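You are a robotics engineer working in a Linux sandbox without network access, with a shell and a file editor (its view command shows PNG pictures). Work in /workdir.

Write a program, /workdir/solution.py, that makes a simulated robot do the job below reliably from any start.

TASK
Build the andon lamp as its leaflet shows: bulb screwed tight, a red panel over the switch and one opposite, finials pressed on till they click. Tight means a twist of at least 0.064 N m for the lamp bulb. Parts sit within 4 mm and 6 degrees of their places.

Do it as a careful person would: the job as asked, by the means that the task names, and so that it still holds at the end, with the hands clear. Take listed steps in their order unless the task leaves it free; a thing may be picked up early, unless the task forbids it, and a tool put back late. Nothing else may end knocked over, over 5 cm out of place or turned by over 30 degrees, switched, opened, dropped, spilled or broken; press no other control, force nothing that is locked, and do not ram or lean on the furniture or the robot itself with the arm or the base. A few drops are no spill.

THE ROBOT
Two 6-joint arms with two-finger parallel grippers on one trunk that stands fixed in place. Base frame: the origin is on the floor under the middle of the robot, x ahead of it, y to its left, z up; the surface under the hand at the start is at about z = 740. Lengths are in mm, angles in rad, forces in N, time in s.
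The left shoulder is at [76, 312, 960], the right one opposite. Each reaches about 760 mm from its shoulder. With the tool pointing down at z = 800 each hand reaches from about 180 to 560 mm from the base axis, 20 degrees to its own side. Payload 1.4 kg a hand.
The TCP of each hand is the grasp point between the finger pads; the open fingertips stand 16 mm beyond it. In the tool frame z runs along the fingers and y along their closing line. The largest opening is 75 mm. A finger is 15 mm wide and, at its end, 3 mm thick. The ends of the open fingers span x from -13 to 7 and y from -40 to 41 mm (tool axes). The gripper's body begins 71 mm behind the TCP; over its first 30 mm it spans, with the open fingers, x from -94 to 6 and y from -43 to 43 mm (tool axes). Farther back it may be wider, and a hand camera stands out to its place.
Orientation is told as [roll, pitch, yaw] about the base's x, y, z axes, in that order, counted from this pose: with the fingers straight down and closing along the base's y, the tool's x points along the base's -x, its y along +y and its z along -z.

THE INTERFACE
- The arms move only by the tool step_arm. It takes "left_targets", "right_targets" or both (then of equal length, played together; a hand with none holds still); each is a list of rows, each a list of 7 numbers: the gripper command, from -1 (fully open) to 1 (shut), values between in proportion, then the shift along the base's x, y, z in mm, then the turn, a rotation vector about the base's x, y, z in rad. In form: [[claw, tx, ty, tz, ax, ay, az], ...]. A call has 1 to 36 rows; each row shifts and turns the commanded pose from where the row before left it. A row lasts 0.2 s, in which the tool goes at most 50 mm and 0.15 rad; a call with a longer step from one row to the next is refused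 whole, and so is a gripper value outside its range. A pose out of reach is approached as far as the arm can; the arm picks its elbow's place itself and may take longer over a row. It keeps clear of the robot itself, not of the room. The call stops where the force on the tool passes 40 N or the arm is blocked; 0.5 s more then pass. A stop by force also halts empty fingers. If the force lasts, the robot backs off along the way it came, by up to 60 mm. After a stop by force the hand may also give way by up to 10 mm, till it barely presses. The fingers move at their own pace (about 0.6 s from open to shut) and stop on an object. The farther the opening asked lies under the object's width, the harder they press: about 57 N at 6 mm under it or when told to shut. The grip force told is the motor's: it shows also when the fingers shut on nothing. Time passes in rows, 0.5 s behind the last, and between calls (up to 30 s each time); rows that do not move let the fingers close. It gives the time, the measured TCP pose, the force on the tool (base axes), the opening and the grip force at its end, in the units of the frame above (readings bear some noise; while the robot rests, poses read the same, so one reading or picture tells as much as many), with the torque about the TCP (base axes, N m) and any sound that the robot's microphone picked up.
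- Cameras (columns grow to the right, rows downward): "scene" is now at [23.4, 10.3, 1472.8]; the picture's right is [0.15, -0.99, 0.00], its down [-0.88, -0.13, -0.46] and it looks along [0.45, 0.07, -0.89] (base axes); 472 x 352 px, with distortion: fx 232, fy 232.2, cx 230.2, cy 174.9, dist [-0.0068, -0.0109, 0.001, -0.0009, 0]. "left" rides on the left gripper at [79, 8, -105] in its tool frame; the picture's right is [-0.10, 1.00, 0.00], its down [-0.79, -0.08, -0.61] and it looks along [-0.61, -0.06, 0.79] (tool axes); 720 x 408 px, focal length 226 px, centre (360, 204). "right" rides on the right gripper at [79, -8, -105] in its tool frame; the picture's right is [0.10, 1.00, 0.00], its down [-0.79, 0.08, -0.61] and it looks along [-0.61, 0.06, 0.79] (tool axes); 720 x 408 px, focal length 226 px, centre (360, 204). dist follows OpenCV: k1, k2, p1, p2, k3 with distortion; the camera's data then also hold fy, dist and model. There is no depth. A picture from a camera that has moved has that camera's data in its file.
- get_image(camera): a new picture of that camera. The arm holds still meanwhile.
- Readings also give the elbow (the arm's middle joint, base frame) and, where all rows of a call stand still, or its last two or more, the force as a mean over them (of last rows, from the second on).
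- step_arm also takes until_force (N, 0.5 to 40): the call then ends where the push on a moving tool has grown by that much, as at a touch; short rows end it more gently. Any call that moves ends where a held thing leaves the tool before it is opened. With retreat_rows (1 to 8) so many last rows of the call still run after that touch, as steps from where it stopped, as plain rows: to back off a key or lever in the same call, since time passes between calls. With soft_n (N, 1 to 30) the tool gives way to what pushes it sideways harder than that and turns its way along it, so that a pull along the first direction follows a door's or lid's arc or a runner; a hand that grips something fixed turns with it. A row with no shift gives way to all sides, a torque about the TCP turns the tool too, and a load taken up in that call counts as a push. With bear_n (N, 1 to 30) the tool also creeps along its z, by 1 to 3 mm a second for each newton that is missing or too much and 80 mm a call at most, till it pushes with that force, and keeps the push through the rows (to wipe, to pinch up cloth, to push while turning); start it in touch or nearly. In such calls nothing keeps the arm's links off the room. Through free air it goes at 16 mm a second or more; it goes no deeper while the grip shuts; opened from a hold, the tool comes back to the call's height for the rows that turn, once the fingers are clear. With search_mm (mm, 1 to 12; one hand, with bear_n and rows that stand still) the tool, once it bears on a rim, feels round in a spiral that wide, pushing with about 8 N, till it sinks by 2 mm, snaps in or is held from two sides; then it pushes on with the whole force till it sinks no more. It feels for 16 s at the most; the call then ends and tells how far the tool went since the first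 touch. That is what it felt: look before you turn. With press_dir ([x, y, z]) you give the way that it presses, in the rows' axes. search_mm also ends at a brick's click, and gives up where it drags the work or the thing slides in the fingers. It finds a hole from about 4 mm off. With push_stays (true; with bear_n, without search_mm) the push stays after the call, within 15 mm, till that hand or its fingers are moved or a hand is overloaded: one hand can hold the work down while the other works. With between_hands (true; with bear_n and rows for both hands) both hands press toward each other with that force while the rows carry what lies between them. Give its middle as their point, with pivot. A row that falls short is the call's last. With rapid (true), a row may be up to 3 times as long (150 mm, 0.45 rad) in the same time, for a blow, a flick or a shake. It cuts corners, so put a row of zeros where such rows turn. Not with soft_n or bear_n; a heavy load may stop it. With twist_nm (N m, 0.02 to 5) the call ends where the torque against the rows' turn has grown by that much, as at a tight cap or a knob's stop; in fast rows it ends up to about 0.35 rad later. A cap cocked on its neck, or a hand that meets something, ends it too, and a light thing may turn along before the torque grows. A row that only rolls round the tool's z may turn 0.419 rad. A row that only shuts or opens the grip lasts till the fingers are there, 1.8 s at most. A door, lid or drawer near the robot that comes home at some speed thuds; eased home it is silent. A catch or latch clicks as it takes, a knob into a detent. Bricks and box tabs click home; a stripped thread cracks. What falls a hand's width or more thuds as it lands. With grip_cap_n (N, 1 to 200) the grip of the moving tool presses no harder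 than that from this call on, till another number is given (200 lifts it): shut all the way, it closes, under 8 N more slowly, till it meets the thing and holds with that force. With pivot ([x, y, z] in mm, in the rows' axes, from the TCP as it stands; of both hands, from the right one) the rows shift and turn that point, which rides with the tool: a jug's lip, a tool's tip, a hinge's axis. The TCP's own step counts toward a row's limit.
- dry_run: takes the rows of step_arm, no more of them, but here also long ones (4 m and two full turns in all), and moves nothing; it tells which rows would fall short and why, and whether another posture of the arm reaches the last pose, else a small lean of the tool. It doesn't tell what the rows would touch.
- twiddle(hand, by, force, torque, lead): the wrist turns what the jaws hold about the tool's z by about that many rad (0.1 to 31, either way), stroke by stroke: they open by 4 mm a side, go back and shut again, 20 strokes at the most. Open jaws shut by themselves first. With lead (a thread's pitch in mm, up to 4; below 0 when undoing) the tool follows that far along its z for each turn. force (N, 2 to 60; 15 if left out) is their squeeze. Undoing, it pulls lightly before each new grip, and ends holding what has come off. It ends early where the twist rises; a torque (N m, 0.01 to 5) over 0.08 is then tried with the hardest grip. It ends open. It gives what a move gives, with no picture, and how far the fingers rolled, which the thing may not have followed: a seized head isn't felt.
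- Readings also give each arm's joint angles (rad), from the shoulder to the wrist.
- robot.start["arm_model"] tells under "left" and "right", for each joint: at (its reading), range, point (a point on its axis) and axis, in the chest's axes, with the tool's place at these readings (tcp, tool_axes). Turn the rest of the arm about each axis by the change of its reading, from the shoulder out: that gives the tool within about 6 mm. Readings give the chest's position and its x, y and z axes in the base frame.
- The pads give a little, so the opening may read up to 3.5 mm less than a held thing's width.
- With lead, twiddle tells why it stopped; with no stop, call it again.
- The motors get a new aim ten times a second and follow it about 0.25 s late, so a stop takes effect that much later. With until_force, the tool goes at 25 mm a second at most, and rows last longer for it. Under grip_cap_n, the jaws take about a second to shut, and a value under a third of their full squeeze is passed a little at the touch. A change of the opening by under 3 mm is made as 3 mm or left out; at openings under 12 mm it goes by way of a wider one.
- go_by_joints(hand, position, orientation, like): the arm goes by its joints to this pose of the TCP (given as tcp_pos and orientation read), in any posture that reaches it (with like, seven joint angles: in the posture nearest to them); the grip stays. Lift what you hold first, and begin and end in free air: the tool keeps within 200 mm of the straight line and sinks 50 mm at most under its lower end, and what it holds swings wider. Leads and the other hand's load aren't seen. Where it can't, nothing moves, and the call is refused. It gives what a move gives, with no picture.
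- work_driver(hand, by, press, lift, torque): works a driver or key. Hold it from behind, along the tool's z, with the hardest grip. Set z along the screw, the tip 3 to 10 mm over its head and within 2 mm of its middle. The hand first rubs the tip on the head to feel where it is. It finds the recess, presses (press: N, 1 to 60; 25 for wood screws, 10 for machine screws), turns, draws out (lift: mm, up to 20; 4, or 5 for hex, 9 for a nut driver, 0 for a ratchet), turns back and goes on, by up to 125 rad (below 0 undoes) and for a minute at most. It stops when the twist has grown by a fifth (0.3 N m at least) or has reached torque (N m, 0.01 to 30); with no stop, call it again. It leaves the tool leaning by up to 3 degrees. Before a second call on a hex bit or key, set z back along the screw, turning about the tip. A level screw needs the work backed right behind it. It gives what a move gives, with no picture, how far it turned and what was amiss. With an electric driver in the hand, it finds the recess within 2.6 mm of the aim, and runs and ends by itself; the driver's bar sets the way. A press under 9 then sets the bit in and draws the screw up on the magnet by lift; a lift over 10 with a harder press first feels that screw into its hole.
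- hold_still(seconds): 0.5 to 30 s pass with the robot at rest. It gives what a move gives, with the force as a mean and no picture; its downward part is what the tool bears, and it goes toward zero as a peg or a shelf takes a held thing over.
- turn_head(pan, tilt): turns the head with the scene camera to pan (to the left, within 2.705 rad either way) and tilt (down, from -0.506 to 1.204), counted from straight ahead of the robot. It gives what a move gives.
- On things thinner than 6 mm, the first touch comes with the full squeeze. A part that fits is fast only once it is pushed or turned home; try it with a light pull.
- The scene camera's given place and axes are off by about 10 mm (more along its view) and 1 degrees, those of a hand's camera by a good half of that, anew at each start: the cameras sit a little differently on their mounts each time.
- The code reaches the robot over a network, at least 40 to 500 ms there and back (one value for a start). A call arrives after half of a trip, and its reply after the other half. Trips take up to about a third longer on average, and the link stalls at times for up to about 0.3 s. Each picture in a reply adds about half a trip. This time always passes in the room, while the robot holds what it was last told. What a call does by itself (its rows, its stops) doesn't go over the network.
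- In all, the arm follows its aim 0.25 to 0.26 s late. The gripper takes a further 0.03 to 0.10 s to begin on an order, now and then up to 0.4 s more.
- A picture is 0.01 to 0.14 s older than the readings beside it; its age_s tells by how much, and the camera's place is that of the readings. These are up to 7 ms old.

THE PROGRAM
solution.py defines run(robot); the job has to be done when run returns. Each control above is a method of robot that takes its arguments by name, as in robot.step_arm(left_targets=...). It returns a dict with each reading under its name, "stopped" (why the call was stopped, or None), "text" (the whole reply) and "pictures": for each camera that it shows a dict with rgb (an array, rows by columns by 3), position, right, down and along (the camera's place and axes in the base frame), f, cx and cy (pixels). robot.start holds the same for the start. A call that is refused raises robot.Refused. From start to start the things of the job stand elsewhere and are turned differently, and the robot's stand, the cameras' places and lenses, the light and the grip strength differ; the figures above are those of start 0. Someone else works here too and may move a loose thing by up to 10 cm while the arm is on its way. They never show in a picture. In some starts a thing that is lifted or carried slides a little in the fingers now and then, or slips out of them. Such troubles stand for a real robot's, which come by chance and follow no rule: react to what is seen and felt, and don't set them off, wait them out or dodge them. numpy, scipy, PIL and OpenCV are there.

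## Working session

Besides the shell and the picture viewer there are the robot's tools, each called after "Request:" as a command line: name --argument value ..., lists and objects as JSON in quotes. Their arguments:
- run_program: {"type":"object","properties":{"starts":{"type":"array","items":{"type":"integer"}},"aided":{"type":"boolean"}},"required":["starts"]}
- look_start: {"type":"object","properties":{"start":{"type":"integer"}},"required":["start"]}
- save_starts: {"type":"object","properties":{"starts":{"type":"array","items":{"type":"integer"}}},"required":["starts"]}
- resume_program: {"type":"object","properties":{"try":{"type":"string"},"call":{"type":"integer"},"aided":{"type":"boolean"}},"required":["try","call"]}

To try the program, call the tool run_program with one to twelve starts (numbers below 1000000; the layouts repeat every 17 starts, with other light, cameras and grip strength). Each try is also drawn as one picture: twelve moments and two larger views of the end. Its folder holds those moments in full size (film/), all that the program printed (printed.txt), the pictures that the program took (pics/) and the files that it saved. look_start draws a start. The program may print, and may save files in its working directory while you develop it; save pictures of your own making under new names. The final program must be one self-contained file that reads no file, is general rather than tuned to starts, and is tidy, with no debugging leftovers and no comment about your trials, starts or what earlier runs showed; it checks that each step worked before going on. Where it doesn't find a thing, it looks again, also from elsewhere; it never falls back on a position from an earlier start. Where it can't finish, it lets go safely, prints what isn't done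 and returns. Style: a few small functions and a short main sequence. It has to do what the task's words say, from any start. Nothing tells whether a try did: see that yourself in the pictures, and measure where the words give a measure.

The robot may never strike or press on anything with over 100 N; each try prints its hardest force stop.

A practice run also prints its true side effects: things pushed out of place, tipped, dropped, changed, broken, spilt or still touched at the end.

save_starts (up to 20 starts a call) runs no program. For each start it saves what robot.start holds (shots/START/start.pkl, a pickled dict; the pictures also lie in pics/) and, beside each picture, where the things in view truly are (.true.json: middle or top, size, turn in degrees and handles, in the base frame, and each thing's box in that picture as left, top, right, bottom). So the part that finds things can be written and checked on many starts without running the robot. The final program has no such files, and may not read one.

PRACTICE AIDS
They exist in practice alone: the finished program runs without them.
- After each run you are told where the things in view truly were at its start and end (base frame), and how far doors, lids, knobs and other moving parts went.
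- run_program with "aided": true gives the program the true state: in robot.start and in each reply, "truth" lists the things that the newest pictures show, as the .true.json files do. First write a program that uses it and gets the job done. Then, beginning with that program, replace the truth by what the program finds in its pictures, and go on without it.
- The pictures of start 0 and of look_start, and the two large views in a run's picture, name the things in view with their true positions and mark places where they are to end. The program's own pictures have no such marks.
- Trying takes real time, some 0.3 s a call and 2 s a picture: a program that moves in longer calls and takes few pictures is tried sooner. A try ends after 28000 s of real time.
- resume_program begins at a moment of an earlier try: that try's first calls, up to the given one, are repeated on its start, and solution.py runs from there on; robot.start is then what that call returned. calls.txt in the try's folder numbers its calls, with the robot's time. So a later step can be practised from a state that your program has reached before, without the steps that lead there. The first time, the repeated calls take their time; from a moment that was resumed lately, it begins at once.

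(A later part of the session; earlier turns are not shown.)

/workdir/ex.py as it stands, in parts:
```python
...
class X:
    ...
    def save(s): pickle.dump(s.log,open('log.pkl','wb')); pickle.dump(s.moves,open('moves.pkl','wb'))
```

```bash
cd /workdir && cat src/e_arm.py src/d_kinematics.py; cat src/l_survey.py
```

```text
# ---------------------------------------------------------------- one arm

OPEN = 75.0
SHAKE = np.outer([20, -17, 14, -11, 8, -5, 2, 0], [0.6, 1.7, -1.2, 1.2, 1, 0.9]) / 1000
# Errors of an arm: its stand, joint zeros, sag per joint, tool offset, and play in the joints.
STAND, ZERO, SAG, TIP, PLAY = (slice(6 * i, 6 * i + 6) for i in range(5))
ERROR_SPREAD = np.r_[15, 15, 10, np.array([10, 10, 12, 5, 4, 3, 50, 45, 50, 1, 4, 4, 7, 4, 1]) / 1000,
                     0.6, 0.6, 0.6, np.array([3, 3, 3, 2.6, 1.1, 1, 1.5, 2, 1.6]) / 1000]
STIFFNESS = np.array([80, 80, 80, 10, 10, 10]) * 1000.0
USUAL_SAG, BACKLASH = np.array([[0, 8, 4, 10, 0, 0], [0, 0, 0, 1.8, 2.6, 0.8]]) / 1000


class Setback(Exception):
    """A step did not work out, and may be tried again."""


def gravity_loads(side, q):
    """Roughly how hard gravity turns each joint, on a scale of one."""
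    def height(angles):
        return apply_each(links(side, angles)[2], np.array([-40.0, 0, -110]))[..., 2]

    sinking = (height(q)[..., None] - height(q[..., None, :] + 1e-4 * np.eye(6))) / 1e-4
    return sinking / [400, 400, 250, 130, 60, 20]


def apply_each(T, points):
    return (T[..., :3, :3] @ points[..., None])[..., 0] + T[..., :3, 3]


def foot_of(part, T):
    return apply(T, part.shape.points[:, 2].min() * Z)


def claw_for(width):
    return float(np.clip(1 - 2 * width / OPEN, -1, 1))


def paces(rows):
    """Shares of the way after each row of a move that starts and ends gently."""
    count = int(rows) + 3 if rows > 0.5 else 1
    pace = np.minimum(np.arange(1, count + 1), np.arange(count, 0, -1)).clip(0, 3)
    return np.cumsum(pace) / pace.sum()


class Arm:
    """Moves one arm, and keeps an estimate of how its true pose differs from its readings."""

    def __init__(self, robot, name):
        self.robot, self.name, self.side = robot, name, 1 if name == "left" else -1
        self.stand = np.eye(4)
        self.errors, self.cover = np.zeros(30), np.diag(ERROR_SPREAD ** 2)
        right, along = (unit(np.array([a, b * self.side, c])) * s for a, b, c, s in
                        ((-0.098, 0.995, 0, self.side), (-0.609, -0.06, 0.791, 1)))
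        self.mount = frame(right, np.cross(along, right), along, [79, 8 * self.side, -104.5])
        self.fingers = [Shape(finger_solids(s, s == self.side)) for s in (1, -1)]
        self.palm = Shape(palm_solids(self.side))
        self.held, self.claw, self.heard = None, -1.0, ""
        self.refused, self.balked = [], []
        self.read(robot.start)
        self.aim = self.seen_at = self.q

    def read(self, reply):
        tool = pose(reply[self.name + "_tcp_pos"],
                    Rotation.from_euler("xyz", reply[self.name + "_orientation"]).as_rotvec())
        self.q = joint_angles(self.side, tool @ TOOL_DOWN)
        self.width, self.reply = reply[self.name + "_grip_width"], reply
        self.heard += reply.get("heard", "")
        self.force = np.array(reply[self.name + "_ft_force"])
        self.torque = np.array(reply[self.name + "_torque"])  #dbg

    def slack(self, q, errors):
        load = gravity_loads(self.side, q)
        return errors[ZERO] + errors[PLAY] + (USUAL_SAG + errors[SAG]) * load + BACKLASH * np.tanh(8 * load)

    def footing(self, errors):
        """The robot's frame in the world, as this arm has it."""
        return pose(*errors[STAND].reshape(2, 3)) @ self.stand

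    def frames(self, q, errors=None):
        """True poses of forearm, wrist and tool in the world, at readings q."""
        e = self.errors if errors is None else errors
        forearm, wrist, tool = links(self.side, q + self.slack(q, e))
        return self.footing(e) @ np.stack([forearm, wrist, tool @ pose(*e[TIP].reshape(2, 3))], -3)

    @property
    def tool(self):
        return self.frames(self.q)[2]

    def angles(self, T):
        """Readings that put the tool at the poses T, and how far inside the reach they are."""
        true = joint_angles(self.side, inv(self.footing(self.errors)) @ T @ inv(pose(*self.errors[TIP].reshape(2, 3))))
        q = true - self.slack(true - self.slack(true, self.errors), self.errors)
        missed = norm(self.frames(q)[..., 2, :3, 3] - T[..., :3, 3], axis=-1)
        return q, reach_left(q) - missed / 300

    def rough_reach(self, T):
        q = joint_angles(self.side, inv(self.stand) @ T)
        return np.where(q[..., 2] > FOREARM_BEND + 1e-3, reach_left(q), -1)

    def doubt(self):
        """Covariance of the tool's pose, and the gain that turns a correction of it into errors."""
        kept = np.ones(30)
        kept[PLAY] = np.exp(-abs(self.q - self.seen_at).max() / 0.4 - 0.02)
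        self.errors, self.seen_at = self.errors * kept, self.q
        self.cover = self.cover * np.outer(kept, kept) + np.diag((1 - kept ** 2) * ERROR_SPREAD ** 2)
        H = slopes(lambda step: self.frames(self.q, self.errors + step)[2], 30)
        spread = H @ self.cover @ H.T
        return spread, self.cover @ H.T @ inv(spread)

    def learn(self, correction, narrowing, gain):
        self.errors = self.errors + gain @ correction
        self.cover = self.cover - gain @ narrowing @ gain.T

    def hand(self, width=None):
        """The gripper's bodies in the tool's frame."""
        half = (self.width if width is None else width) / 2
        return [(self.fingers[0], pose(half * Y)), (self.fingers[1], pose(-half * Y)),
                (self.palm, np.eye(4)), (MOTOR, np.eye(4))]

    def lost_hold(self):
        return self.held is not None and self.width < max(self.grip - 9, min(self.grip / 2, 9))

    def picture(self):
        return View(self.robot.get_image(camera=self.name)["pictures"][self.name])

    def steps(self, path):
        tools = links(self.side, np.array(path))[2]
        return np.array([gap(a, b) for a, b in zip(tools, tools[1:])])

    def play(self, path, **options):
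        """Sends joint angles as rows."""
        stops = [self.aim, *np.clip(path, LOWEST, HIGHEST)]
        steps = self.steps(stops)
        counts = np.maximum(norm(steps[:, :3], axis=1) / 48, norm(steps[:, 3:], axis=1) / 0.14).astype(int) + 1
        path = [q for a, b, n in zip(stops, stops[1:], counts) for q in np.linspace(a, b, n + 1)[1:]]
        for first in range(0, len(path), 36):
            part = np.array(path[first:first + 36])
            rows = [[self.claw, *map(float, step)] for step in self.steps(np.r_[[self.aim], part])]
            self.read(self.robot.step_arm(**{self.name + "_targets": rows}, **options))
            self.aim = part[-1]
            short = "out of reach" in self.reply["text"]
            if "robot's body" in self.reply["text"] or "leant on" in self.reply["text"]:
                self.refused.append(path[-1])
            if self.reply["stopped"] or short or self.lost_hold() or abs(self.q - self.aim)[:3].max() > 0.3:
                self.aim = self.q
                raise Setback(f"the {self.name} arm was stopped: {self.reply['stopped'] or 'it fell short'}")

    def eased(self, start, end, speed):
        """Joint angles for each row of a smooth move at about this many mm a second."""
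        steps = self.steps(np.linspace(start, end, 11))
        rows = 10 * max(norm(steps[:, :3], axis=1).max() / min(0.2 * speed, 45),
                        norm(steps[:, 3:], axis=1).max() / min(0.001 * speed, 0.135))
        return list(start + np.outer(paces(rows), end - start))

    def move(self, stops, shake=True):
        """Moves through joint angles in free air; a fading shake at the end frees the joints of their friction."""
        path = [q for a, b in zip([self.aim] + list(stops), stops) for q in self.eased(a, b, 200)]
        self.play(path + list(path[-1] + SHAKE) * shake)
        if shake:
            self.aim = self.q

    def leaned(self, T):
        """Like angles; but to spare wrist and elbow, the tool leans about its point or the foot of what it holds."""
        q, reach = self.angles(T)
        point = pose(foot_of(self.held, self.held.pose)) if self.held else np.eye(4)
        for _ in range(3):
            _, wrist, tool = np.moveaxis(self.frames(q), -3, 0)
            slack = (UPPER_ARM + FOREARM) * (1 - np.cos((q[..., 2] - FOREARM_BEND) / 2))
            stretch = (5 - slack + norm((tool - T)[..., :3, 3], axis=-1)) / 240
            lean = np.maximum(0.6 * (q[..., 3] - HIGHEST[3] + 0.025), stretch).clip(0, 0.06)
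            if lean.any():
                T = T @ point
                T[..., :3, :3] = Rotation.from_rotvec(-lean[..., None] * wrist[..., :3, 1]).as_matrix() @ T[..., :3, :3]
                T = T @ inv(point)
                q, reach = self.angles(T)
        return q, reach

    def reachable(self, T, margin=-0.04):
        q, reach = self.leaned(T)
        if np.min(reach) < margin:
            raise Setback(f"out of the {self.name} arm's reach")
        return q

    def glide(self, T, shake=False, speed=80):
        """Moves the tool's aim straight to a pose."""
        start = self.frames(self.aim)[2]
        step = gap(start, T)
        shares = paces(5 * norm(step * [1, 1, 1, 150, 150, 150]) / speed)
        path = list(self.reachable(np.array([nudged(start, share * step) for share in shares])))
        self.play(path + list(path[-1] + SHAKE) if shake else path)

    def settle(self, T, tolerance=1.0, tries=2):
        """Brings the tool straight to a pose in free air, as exactly as it can."""
        for _ in range(tries):
            self.glide(T, shake=True)
            self.aim, miss = self.q, gap(self.tool, T)
            if norm(miss[:3] * [1, 1, 0.5]) < tolerance:
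                break

    def softness(self, q, point):
        """How far each joint gives at readings q[n], for each newton with which a point of the tool pushes."""
        moved = apply_each(self.frames(q[:, None] + 1e-4 * np.eye(7, 6, -1))[:, :, 2], point)
        return (moved[:, 1:] - moved[:, :1]) / 1e-4 / STIFFNESS[:, None]

    def strength(self, q):
        """How hard the fingertips can press down at readings q[n], before the aim leads too far for the robot."""
        pushes = np.arange(1, 41)
        aims = q - np.multiply.outer(pushes, self.softness(q, 13 * Z)[..., 2])
        tool, led = links(self.side, q)[2], links(self.side, aims)[2]
        shift, turn = norm((led - tool)[..., :3, 3], axis=-1), (led * tool)[..., :3, :3].sum((-1, -2))
        near = (shift < 140) & (turn > 1 + 2 * np.cos(0.465)) & (reach_left(aims) > -0.01)
        return np.cumprod(near, axis=0).sum(0)

    def feel(self, T, point, steps, **options):
        """Works the tool through small steps about the pose T, with the joints trembling against their friction.

        Each step tells its number of rows, and the shift, the turn about the point and the push at the point
        that are reached by then.  The aim leads the soft joints by as much as they give under that push.
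        """
        ends = np.cumsum([step[0] for step in steps])
        rows = np.arange(1, ends[-1] + 1)
        values = np.array([np.interp(rows, ends, column) for column in np.array([np.r_[s[1:]] for s in steps]).T]).T
        q = self.reachable(np.array([pose(point + v[:3], v[3:6]) @ pose(-point) @ T for v in values]), -0.12)
        give = np.einsum("njk,nk->nj", self.softness(q, apply(inv(T), point)), values[:, 6:])
        tremble = np.outer((-1) ** rows * np.minimum(1, (ends[-1] - rows) / 4), 0.7 * SHAKE[0])
        self.play(q + give + tremble, **options)

    def set_fingers(self, width, **options):
        self.claw = claw_for(width)
        self.play([self.aim], **options)


# ---------------------------------------------------------------- kinematics

LOWEST = np.array([-2.583, -1.536, 0.035, -1.536, 0.035, -2.059])
HIGHEST = np.array([3.019, 2.059, 3.054, 1.536, 3.107, 2.059])
UPPER_ARM, FOREARM, FOREARM_BEND, WRIST = 264.0, 252.24, 0.2402, 74.0
TOOL_DOWN = np.diag([-1.0, 1, -1, 1])
FLANGE = TOOL_DOWN @ pose([44, 0, 166.3])


def spin(axis, angle):
    """Turns about a coordinate axis, for any array of angles."""
    i, j = (axis + 1) % 3, (axis + 2) % 3
    T = np.tile(np.eye(4), np.shape(angle) + (1, 1))
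    T[..., i, i] = T[..., j, j] = np.cos(angle)
    T[..., j, i], T[..., i, j] = np.sin(angle), -np.sin(angle)
    return T


def links(side, q):
    """Poses of forearm, wrist and tool in the robot's frame, for joint angles q[..., 6]."""
    q = np.moveaxis(q, -1, 0)
    shoulder = pose([60, 300 * side, 960]) @ spin(2, -side * q[0]) @ pose(20 * X) @ spin(1, q[1])
    forearm = shoulder @ pose(UPPER_ARM * Z) @ spin(1, q[2] - np.pi / 2)
    wrist = forearm @ pose([245, 0, 60]) @ spin(1, q[3] - np.pi / 2) @ pose(-WRIST * Z)
    return forearm, wrist, wrist @ spin(0, side * (q[4] - np.pi / 2)) @ spin(2, side * q[5]) @ FLANGE


def joint_angles(side, T):
    """Joint angles for tool poses T[..., 4, 4]; out of reach, the arm comes out stretched."""
    wrist = T @ inv(FLANGE)
    x, y, z = np.moveaxis(wrist[..., :3, 3] - [60, 300 * side, 960], -1, 0)
    heading = np.arctan2(y, x)
    R = spin(2, -heading) @ wrist
    pitch, roll = np.arctan2(R[..., 0, 2], R[..., 2, 2]), np.arctan2(R[..., 1, 0], R[..., 1, 1])
    lean = -np.arcsin(np.clip(R[..., 1, 2], -1, 1))
    out, up = np.hypot(x, y) - 20 + WRIST * np.sin(pitch), z + WRIST * np.cos(pitch)
    span = np.hypot(out, up)
    bend = np.arccos(np.clip((span ** 2 - UPPER_ARM ** 2 - FOREARM ** 2) / (2 * UPPER_ARM * FOREARM), -1, 1))
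    shoulder = np.arctan2(out, up) - np.arctan2(FOREARM * np.sin(bend), UPPER_ARM + FOREARM * np.cos(bend))
    elbow = bend + FOREARM_BEND
    return np.stack([-side * heading, shoulder, elbow, pitch - shoulder - elbow + np.pi,
                     side * lean + np.pi / 2, side * roll], -1)


def reach_left(q):
    """How far joint angles lie inside their limits, and from the stretched elbow, in rad."""
    return np.minimum(np.minimum(q - LOWEST, HIGHEST - q).min(-1), 0.5 * (q[..., 2] - FOREARM_BEND - 0.2))


# ---------------------------------------------------------------- searching the bench

KIT = {"battery": 1, "holder": 1, "bulb": 1, "plain rail": 2, "lipped rail": 2, "finial": 4,
       "post": 4, "red panel": 2, "cream panel": 2}


def missing(bench, kind):
    return KIT[kind] - sum(thing.kind == kind for thing in bench.things)


def glance(bench, points, wish, distance, arms=None, liking=lambda eye: 1):
    """A picture from where a hand shows most of the points wished for, in a list that is empty if there is none."""
    arm, q = best_viewpoint(bench, arms or bench.arms, points, wish, distance, liking)
    if not arm:
        return []
    bench.travel(arm, q, shake=False)
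    view = bench.look(arm)
    return [study(bench, view)] if view.placed else []


def close_view(bench, part, earlier):
    """A glance at a part from near by, and from another side than the earlier ones."""
    def liking(eye):
        sides = [norm(np.cross(unit(eye - middle), unit(view.pose[:3, 3] - middle))) for view in earlier]
        return min(sides + [0.75]) / norm(eye - middle)

    middle, points = part.pose[:3, 3], apply(part.pose, skin(part.shape, 6))
    points = points[RANDOM.choice(len(points), 40)]
    return glance(bench, points, np.ones(40), (150, 300), liking=liking)


def examine(bench, part):
    """Measures a part by close pictures from new sides till two fits agree; tells whether it is there."""
    views, part.doubted = [], False
    for least in (POSSIBLE, 0.2, 0.24, 0.24):
        views += close_view(bench, part, views) or close_view(bench, part, views)
        if views:
            bench.things.remove(part)
            if part.rest is None:
                found = fitted(part.kind, part.pose, LYING_ASLANT / 2, views[-3:], bench.bodies())
            else:
                found = detect(bench, part.kind, views, floor_grid(bench, 4, part.pose[:3, 3], 35), part)
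            print("  examined", part.kind, part.pose[:3, 3].round(), [(round(v.quality, 2), round(norm((v.pose - part.pose)[:3, 3]))) for v in views], found and (found.pose[:3, 3].round(), found.rest, getattr(found, "flat", 0), round(np.degrees(np.arccos(found.pose[2, 2].clip(-1, 1)))), round(found.share, 2), round(found.merit, 2), true(part.kind, found.pose[:3, 3])))  #dbg
            keep(bench, part, views, found)  #dbg
            bench.things.append(part)
            if not found or found.merit < least:
                return False
            change = gap(nearest_alike(part.kind, part.pose, found.pose), found.pose)
            part.pose, part.rest = found.pose, found.rest
            if len(views) > 1 and found.merit > LIKELY and norm(change[:3]) < 3 and norm(change[3:]) < 0.25:
                break
    return True


def note_parts(bench, kind, views, places):
    """Adds the missing parts of a kind that the pictures show; gives the places that are still open."""
    doubts = 0
    while missing(bench, kind) and views and doubts < 2:
        part = detect(bench, kind, views, places)
        if not part or part.merit < POSSIBLE:
            break
        print("  found", kind, part.pose[:3, 3].round(), part.rest, round(part.merit, 2), true(kind, part.pose[:3, 3]))  #dbg
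        bench.things.append(part)
        if not examine(bench, part):
            bench.things.remove(part)
            doubts, places = doubts + 1, places[norm(places - part.pose[:3, 3], axis=1) > 30]
    return places


def look_round(bench, kinds, centre, radius, batches, views=()):
    """Takes batches of pictures round a point from ever new places, till no part of these kinds is missing."""
    points, views = floor_grid(bench, 20, centre, radius), list(views)
    points = points[bench.obstacles().gaps(points) > 5]
    wish, places = np.ones(len(points)), dict.fromkeys(kinds, floor_grid(bench, 4, centre, radius))
    for shots in batches if len(points) else ():
        if any(missing(bench, kind) for kind in kinds):
            for view in (view for _ in range(shots) for view in glance(bench, points, wish, (185, 380))):
                wish *= 1 - 0.97 * insight(view, view.pose, points, view.sees(bench.bodies()) + view.others)
                views.append(view)
            places = {kind: note_parts(bench, kind, views[-9:], places[kind]) for kind in kinds}
    return views


def catch_up(bench):
    """Examines the parts that are in doubt, and looks for those that went astray round where they were."""
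    if bench.held():
        return
    for part in [thing for thing in bench.things if thing.doubted]:
        if not any(examine(bench, part) for _ in range(1 + (part.rest is None))):
            bench.lose(part, part.pose[:3, 3])
    while bench.astray:
        kind, place = bench.astray.pop()
        look_round(bench, [kind], place, 150, (2, 2, 2))


def calibrate(bench):
    """Parks the arms, and finds where their cameras sit."""
    start = bench.robot.start
    for arm in bench.arms:
        arm.claw, arm.lens = 0.6, View(start["pictures"][arm.name])
        arm.move([PARKED])
        calibrate_mount(arm, [arm.lens, arm.picture()], [start[arm.name + "_grip_width"], arm.width])
    return True


def find_board(bench):
    """Finds the board and the leaflet with the head camera."""
    for pan, tilt in ((None, None), (0.1, 1.0), (-0.2, 0.9), (0.4, 0.9)):
        if pan is not None:
            bench.robot.turn_head(pan=pan, tilt=tilt)
        view = bench.head_view()
        if bench.find_board(view):
            bench.find_leaflet(view)
            bench.overview = study(bench, view)
            return True
    raise Setback("the board with the lamp base is not in sight")


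def get_bearings(bench, arm):
    """Shows the board to a hand's camera from high up, for a first measure of the arm's errors."""
    corners = np.c_[70 * np.array(CORNERS), np.full(4, BASE_TOP + 1)]
    if not glance(bench, corners, np.ones(4), (330, 420), [arm]):
        raise Setback(f"the {arm.name} hand's camera does not find the board")
    return True


def redness(bench, panel, views):
    """How red the pictures show the faces of a panel."""
    points = apply(panel.pose, np.array(list(itertools.product(range(-35, 36, 7), (-2.1, 2.1), range(-48, 49, 8)))))
    red, total = 0, 1e-6
    for view in views:
        shown = insight(view, view.pose, points, view.sees(bench.bodies()) + view.others)
        red, total = red + shown @ probe(view, points[None])[0][0, :, 0], total + shown.sum()
    return red / total


def survey(bench):
    """Looks for all loose parts, and tells the red panels from the cream ones."""
    views = look_round(bench, KIT, 0 * X, 700, (6, 3, 3), [bench.overview])
    panels = sorted((t for t in bench.things if "panel" in t.kind), key=lambda panel: -redness(bench, panel, views))
    print("  panels", [(p.kind[0], round(redness(bench, p, views), 2)) for p in panels])  #dbg
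    for panel, kind in zip(panels, 2 * ["red panel"] + 2 * ["cream panel"]):
        panel.kind, panel.shape = kind, SHAPES[kind]
    return True
```

```bash
cd /workdir && grep -n "scene" runs/038_start157/calls.txt | head -20; ls runs/038_start157/pics | grep scene; awk 'NR>=340' runs/038_start157/calls.txt | cut -c1-200 | head -150
```

```text
000_scene.json
000_scene.png
006_scene.json
006_scene.png
367_scene.json
367_scene.png
378_scene.json
378_scene.png
340 1234.3 s step_arm
341 1237.3 s step_arm
342 1240.6 s step_arm
343 1240.8 s get_image
344 1250.7 s step_arm
345 1251.0 s get_image
346 1265.8 s step_arm
347 1266.1 s get_image
348 1269.3 s step_arm
349 1273.1 s step_arm
350 1275.7 s step_arm
351 1276.9 s step_arm
352 1278.6 s step_arm
353 1287.0 s step_arm
354 1287.2 s get_image
355 1290.9 s step_arm
356 1291.1 s get_image
357 1294.8 s step_arm
358 1297.5 s step_arm
359 1305.5 s step_arm
360 1308.4 s step_arm
361 1314.0 s step_arm
362 1317.2 s step_arm
363 1320.3 s step_arm
364 1323.6 s step_arm
365 1324.7 s step_arm
366 1325.9 s step_arm
367 1328.9 s step_arm
368 1329.1 s get_image
369 1336.1 s step_arm
370 1336.3 s get_image
371 1343.8 s step_arm
372 1344.2 s get_image
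373 1356.2 s step_arm
374 1356.4 s get_image
375 1368.3 s step_arm
376 1368.6 s get_image
377 1378.8 s step_arm
378 1379.1 s get_image
379 1386.9 s step_arm
380 1387.1 s get_image
381 1399.4 s step_arm
382 1399.7 s get_image
383 1408.7 s step_arm
384 1408.9 s get_image
385 1417.5 s step_arm
386 1417.8 s get_image
387 1432.3 s step_arm
388 1432.6 s get_image
389 1442.9 s step_arm
390 1443.2 s get_image
391 1450.4 s step_arm
392 1450.6 s get_image
393 1458.5 s step_arm
394 1458.7 s get_image
395 1469.6 s step_arm
396 1469.8 s get_image
397 1483.6 s step_arm
398 1483.9 s get_image
399 1496.3 s step_arm
400 1496.5 s get_image
401 1504.3 s step_arm
402 1504.6 s get_image
403 1513.1 s step_arm
404 1513.3 s get_image
405 1522.8 s step_arm
406 1523.0 s get_image
407 1539.3 s step_arm
408 1539.6 s get_image
409 1550.8 s step_arm
410 1551.0 s get_image
411 1559.9 s step_arm
412 1560.1 s get_image
413 1570.3 s step_arm
414 1570.5 s get_image
415 1580.3 s step_arm
416 1580.6 s get_image
417 1588.0 s step_arm
418 1588.2 s get_image
419 1602.3 s step_arm
420 1602.6 s get_image
421 1618.7 s step_arm
422 1619.0 s get_image
423 1631.3 s step_arm
424 1631.5 s get_image
425 1638.6 s step_arm
426 1638.9 s get_image
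427 1651.2 s step_arm
428 1651.5 s get_image
429 1666.5 s step_arm
430 1666.8 s get_image
431 1673.2 s step_arm
432 1673.5 s get_image
433 1682.2 s step_arm
434 1682.5 s get_image
435 1695.8 s step_arm
436 1696.1 s get_image
437 1705.0 s step_arm
438 1705.2 s get_image
439 1713.0 s step_arm
440 1713.2 s get_image
441 1720.9 s step_arm
442 1721.1 s get_image
443 1731.9 s step_arm
444 1732.2 s get_image
445 1742.5 s step_arm
446 1742.8 s get_image
447 1750.7 s step_arm
448 1750.9 s get_image
449 1759.1 s step_arm
450 1759.4 s get_image
451 1768.2 s step_arm
452 1768.5 s get_image
453 1774.4 s step_arm
454 1774.6 s get_image
455 1781.1 s step_arm
456 1781.4 s get_image
457 1791.4 s step_arm
458 1791.6 s get_image
459 1798.8 s step_arm
460 1799.0 s get_image
461 1808.2 s step_arm
462 1808.5 s get_image
463 1821.5 s step_arm
464 1821.7 s get_image
465 1832.1 s step_arm
466 1832.4 s get_image
467 1841.2 s step_arm
468 1841.5 s get_image
469 1850.4 s step_arm
470 1850.7 s get_image
471 1858.3 s step_arm
472 1858.5 s get_image
473 1871.4 s step_arm
474 1871.6 s get_image
475 1881.8 s step_arm
476 1882.1 s get_image
477 1891.1 s step_arm
478 1891.4 s get_image
479 1898.8 s step_arm
480 1899.1 s get_image
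481 1909.3 s step_arm
482 1910.3 s step_arm
```

```bash
cd /workdir && ls runs/038_start157/pics/*.png | xargs -n1 basename | tr '\n' ' '; echo; awk 'NR>=285 && NR<=340' runs/038_start157/calls.txt | tr '\n' ';'; cat runs/038_start157/pics/367_scene.json
```

```text
000_left.png 000_right.png 000_scene.png 002_left.png 005_right.png 006_scene.png 008_left.png 013_right.png 016_right.png 018_right.png 022_left.png 025_left.png 029_left.png 032_left.png 035_left.png 038_left.png 041_left.png 044_left.png 047_left.png 049_left.png 052_left.png 054_left.png 057_left.png 059_left.png 062_left.png 064_left.png 067_left.png 069_left.png 073_left.png 075_left.png 078_left.png 080_left.png 083_left.png 085_left.png 088_left.png 090_left.png 095_right.png 099_left.png 107_left.png 114_left.png 116_left.png 119_left.png 125_left.png 133_left.png 135_left.png 141_left.png 149_left.png 156_left.png 159_left.png 165_left.png 175_left.png 177_left.png 187_left.png 196_left.png 205_left.png 213_left.png 222_left.png 231_left.png 239_left.png 248_left.png 255_left.png 262_left.png 266_left.png 271_left.png 279_left.png 283_right.png 291_right.png 303_right.png 305_right.png 312_right.png 322_right.png 324_right.png 331_right.png 341_right.png 344_left.png 352_left.png 354_left.png 367_scene.png 369_left.png 371_left.png 378_scene.png 380_left.png 386_left.png 388_left.png 390_left.png 398_left.png 400_left.png 412_left.png 414_left.png 416_left.png 419_left.png 421_left.png 423_left.png 425_left.png 427_left.png 429_left.png 432_left.png 434_left.png 436_left.png 438_left.png 440_left.png 442_left.png 444_left.png 447_left.png 449_left.png 451_left.png 453_left.png 455_left.png 457_left.png 459_left.png 461_left.png 464_left.png 466_left.png 468_left.png 470_left.png 472_left.png 474_left.png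 476_left.png 479_left.png 481_left.png 483_left.png 485_left.png 487_left.png 489_left.png 491_left.png 493_left.png 495_left.png 497_left.png 500_left.png 502_left.png 504_left.png 506_left.png 508_left.png 510_left.png 512_left.png 514_left.png 516_left.png 518_left.png 520_left.png 523_left.png 525_left.png 527_left.png 529_left.png 531_left.png 
285 1042.6 s step_arm;286 1045.2 s step_arm;287 1046.4 s step_arm;288 1048.2 s step_arm;289 1054.2 s step_arm;290 1054.5 s get_image;291 1059.4 s step_arm;292 1063.0 s step_arm;293 1068.5 s step_arm;294 1071.9 s step_arm;295 1075.1 s step_arm;296 1076.3 s step_arm;297 1077.6 s step_arm;298 1080.8 s step_arm;299 1081.1 s get_image;300 1090.3 s step_arm;301 1097.7 s step_arm;302 1098.0 s get_image;303 1101.2 s step_arm;304 1105.0 s step_arm;305 1106.2 s step_arm;306 1108.0 s step_arm;307 1119.2 s step_arm;308 1124.5 s step_arm;309 1124.8 s get_image;310 1128.5 s step_arm;311 1128.7 s get_image;312 1132.5 s step_arm;313 1140.5 s step_arm;314 1143.5 s step_arm;315 1149.0 s step_arm;316 1152.2 s step_arm;317 1155.4 s step_arm;318 1158.5 s step_arm;319 1161.8 s step_arm;320 1162.7 s step_arm;321 1169.1 s step_arm;322 1170.8 s step_arm;323 1176.8 s step_arm;324 1177.0 s get_image;325 1185.0 s step_arm;326 1185.3 s get_image;327 1189.0 s step_arm;328 1189.3 s get_image;329 1193.2 s step_arm;330 1201.2 s step_arm;331 1202.2 s step_arm;332 1204.6 s step_arm;333 1206.1 s step_arm;334 1212.5 s step_arm;335 1212.8 s get_image;336 1228.3 s step_arm;337 1228.5 s get_image;338 1232.2 s step_arm;339 1233.4 s step_arm;340 1234.3 s step_arm;{"position": [30.0, 19.5, 1480.9], "right": [0.2483, -0.9687, 0.0], "down": [-0.81, -0.2076, -0.5484], "along": [0.5313, 0.1362, -0.8362], "f": 219.4, "cx": 230.2, "cy": 174.9, "fy": 219.6, "dist": [-0.0068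, -0.0109, 0.001, -0.0009, 0], "model": "radial", "age_s": 0.026}
```

```bash
cd /workdir && python - <<'E'
from PIL import Image
d='runs/038_start157/pics/'
names=['352_left','354_left','369_left','371_left','380_left','386_left']
W=Image.new('RGB',(1440,408*3+528))
for i,n in enumerate(names):
    W.paste(Image.open(d+n+'.png').convert('RGB'),(720*(i%2),408*(i//2)))
for i,n in enumerate(['367_scene','378_scene']):
    W.paste(Image.open(d+n+'.png').convert('RGB').resize((708,528)),(720*i,408*3))
W.save('v/a.png')
E
```

```text
(no output)
```

View /workdir/v/a.png

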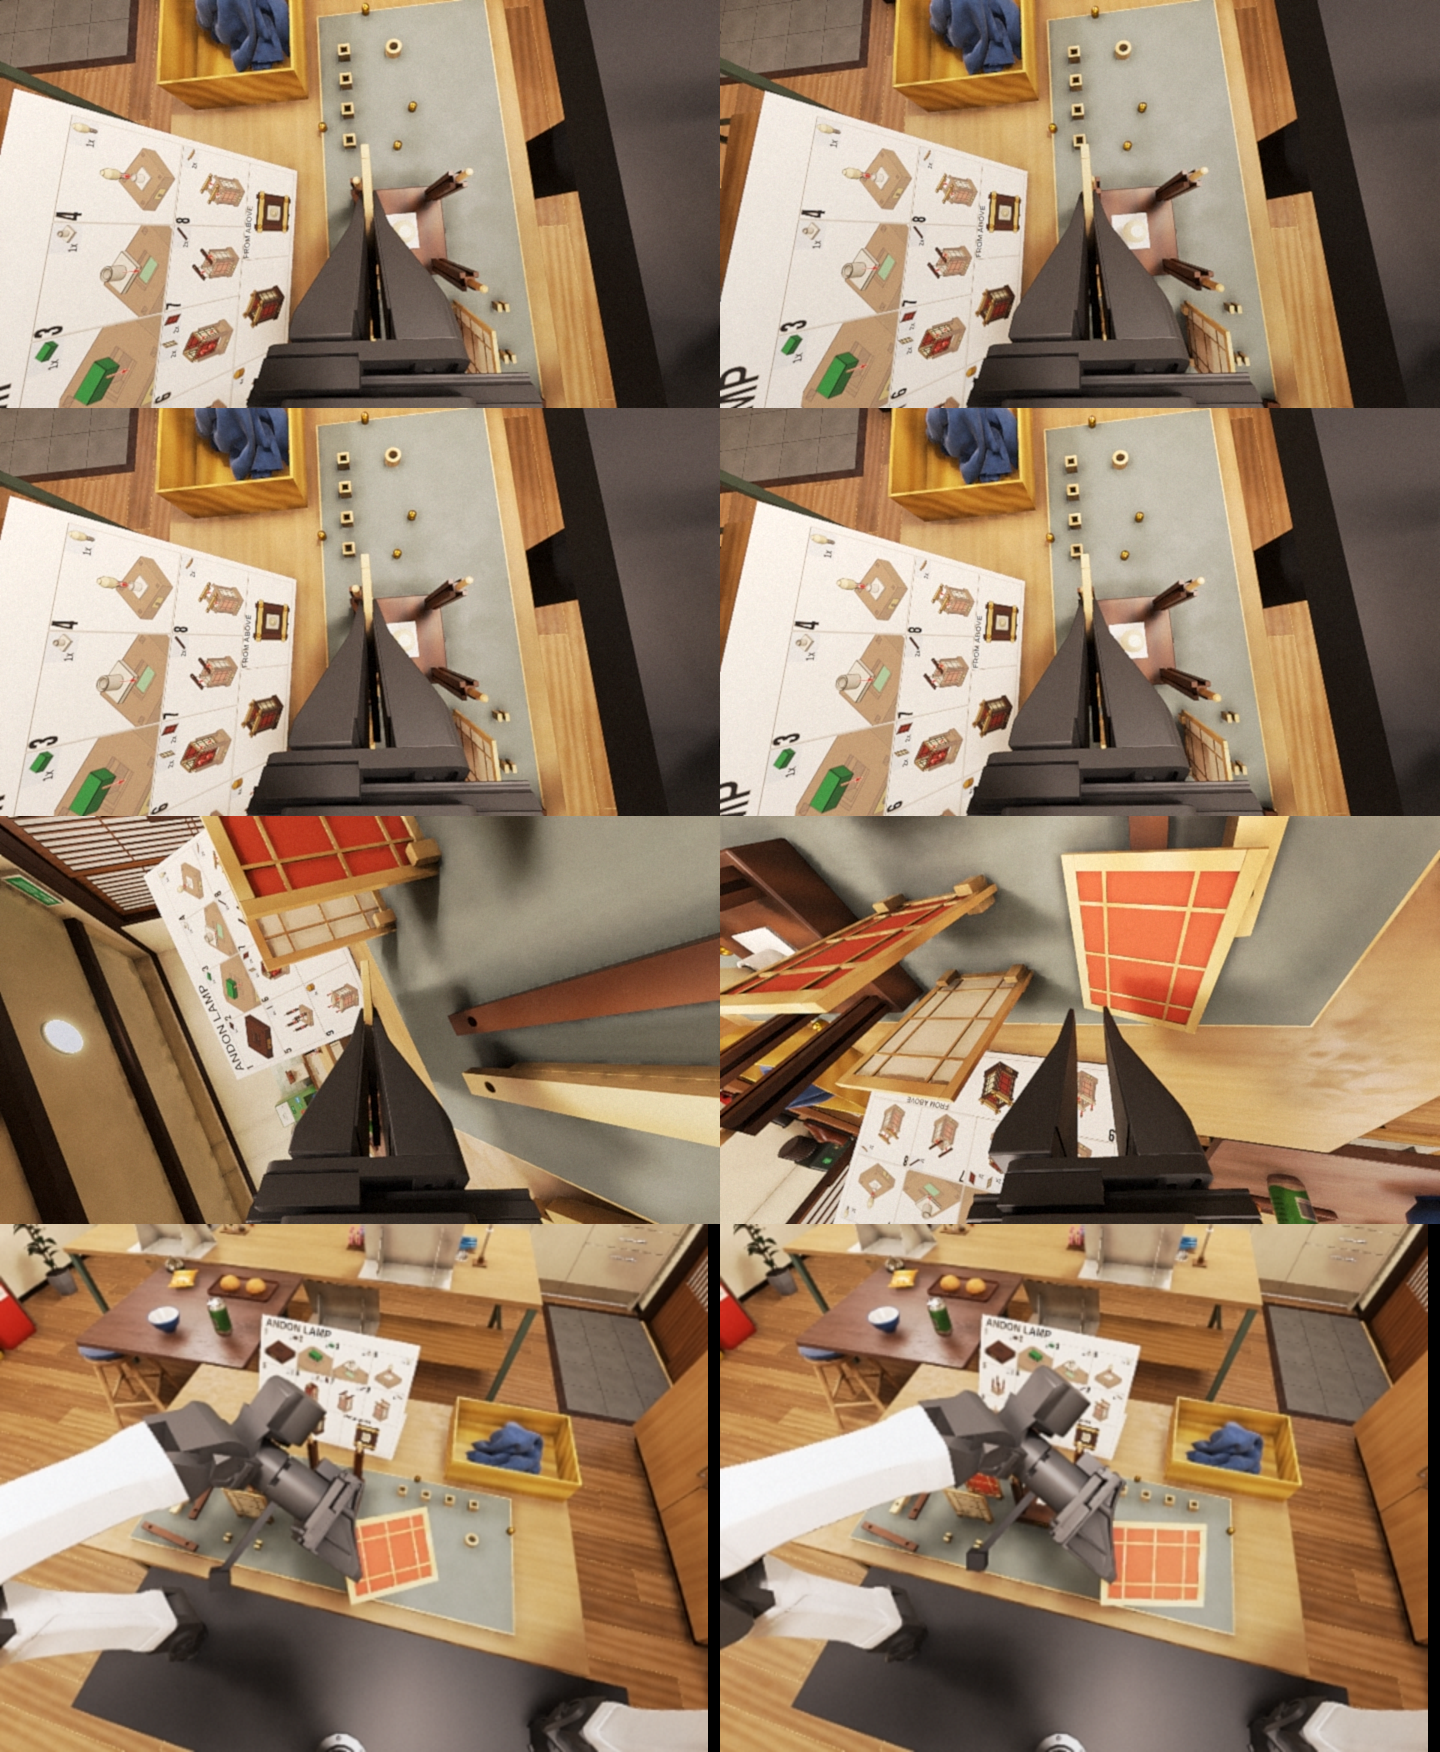

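```bash
cd /workdir && cat mk.py; cat dbg.py | head -150; ls *.py | tr '\n' ' '; ls runs/038_start152/pics/*.png | xargs -n1 basename | tail -30 | tr '\n' ' '
```

```text
"""mk.py -> final file; mk.py - -> with debugging; mk.py RUNDIR CALL -> for resume_program; mk.py exp.py"""
import glob,sys
s=''.join(open(f).read() for f in sorted(glob.glob('/workdir/src/[a-z]_*.py'))); a=sys.argv[1:]
if a:
    s+='\n'+open('/workdir/hooks.py').read()+(open(a[0]).read() if a[0].endswith('.py') else '')
    s+='''
_run=run
def run(robot):
    open('prog.py','w').write(open('/workdir/solution.py').read())
    REC.append(rec.Rec(robot))
    try: _run(REC[0])
    except SystemExit: pass
    except Exception: print(traceback.format_exc()); builtins.print('CRASH')
'''
else: s=''.join(l for l in s.splitlines(True) if '#dbg' not in l)
open('/workdir/solution.py','w').write(s); compile(s,'solution.py','exec'); print(s.count('\n'),'lines')
from dat import *
def rd(run,s): return glob.glob(f'/workdir/runs/{int(run):03d}_start{s}')[0]
def states(run,s): return sorted(int(f.split('state')[1][:-4]) for f in glob.glob(rd(run,s)+'/state*.pkl'))
def restore(run,s,n,C): return rec.restore(rd(run,s)+f'/state{n}.pkl',globals(),types.SimpleNamespace(start=rec.unstrip(C[0][2])))
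def view_at(b,C,u):
    for a in b.arms: a.read([c[2] for c in C[:u] if 'left_tcp_pos' in c[2]][-1])
    cam=C[u][1]['camera']; return b.arms[cam=='right'],View(rec.unstrip(C[u][2])['pictures'][cam])
def survey_views(run,s):
    C=rec.calls(run,s); n=states(run,s)[0]; b,_=restore(run,s,n,C); b.found=b.loose(); b.things=[t for t in b.things if t not in b.found]; V=[]
    for u in range(6,n+1):
        if C[u][0]=='get_image' and C[u][1]['camera']!='scene':
            a,v=view_at(b,C,u); b.look(a,view=v); v.n=u
            if v.placed: V.append(study(b,v))
    return b,V
def pics(run,s,ns,cols=2,scale=1,box=None):
    C=rec.calls(run,s); ims=[]
    for n in ns:
        while C[n][0]!='get_image': n+=1
        im=list(rec.unstrip(C[n][2])['pictures'].values())[0]['rgb']; im=np.ascontiguousarray(im[::-1,::-1] if im.shape[1]>700 else im)
        ims.append(zoom(im,box or (0,0,9999,9999),scale,.8))
    sheet(ims,cols,labels=ns)
def crop(v,p,r,s=200):
    c=apply(inv(v.pose),np.array(p,float)); uv=v.project(c); r=r*v.f/max(c[2],1)
    return cv2.warpAffine(v.rgb,np.array([[-2*r/s,0,uv[0]+r],[0,-2*r/s,uv[1]+r]]),(s,s),flags=cv2.INTER_CUBIC|cv2.WARP_INVERSE_MAP) if c[2]>20 and v.holds(uv) else None
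bundle.py cset.py dat.py dbg.py dev.py dset.py e1.py e2.py ed.py ends.py ex.py final_c15.py final_c16.py hooks.py kin.py lay.py lv.py mk.py mont.py pl.py rec.py solution.py t1.py t10.py t100.py t101.py t102.py t11.py t12.py t13.py t14.py t15.py t16.py t17.py t18.py t19.py t2.py t20.py t21.py t22.py t23.py t24.py t25.py t26.py t27.py t28.py t29.py t3.py t30.py t31.py t32.py t33.py t34.py t35.py t36.py t37.py t38.py t39.py t4.py t40.py t41.py t42.py t43.py t44.py t45.py t46.py t47.py t48.py t49.py t5.py t50.py t51.py t52.py t53.py t54.py t55.py t56.py t57.py t58.py t59.py t6.py t60.py t61.py t62.py t63.py t64.py t65.py t66.py t67.py t68.py t69.py t7.py t70.py t71.py t72.py t73.py t74.py t75.py t76.py t77.py t78.py t79.py t8.py t80.py t81.py t82.py t83.py t84.py t85.py t86.py t87.py t88.py t89.py t9.py t90.py t91.py t92.py t93.py t94.py t95.py t96.py t97.py t98.py t99.py toy.py x1.py x10.py x11.py x2.py x3.py x4.py x5.py x6.py x7.py x8.py x9.py 656_right.png 659_left.png 661_left.png 664_right.png 666_right.png 668_right.png 670_right.png 672_right.png 675_right.png 677_right.png 679_right.png 681_right.png 683_right.png 685_right.png 687_right.png 689_right.png 691_right.png 693_right.png 695_right.png 697_right.png 699_right.png 701_right.png 703_right.png 705_right.png 707_right.png 710_right.png 712_right.png 714_right.png 716_right.png 718_right.png 
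```

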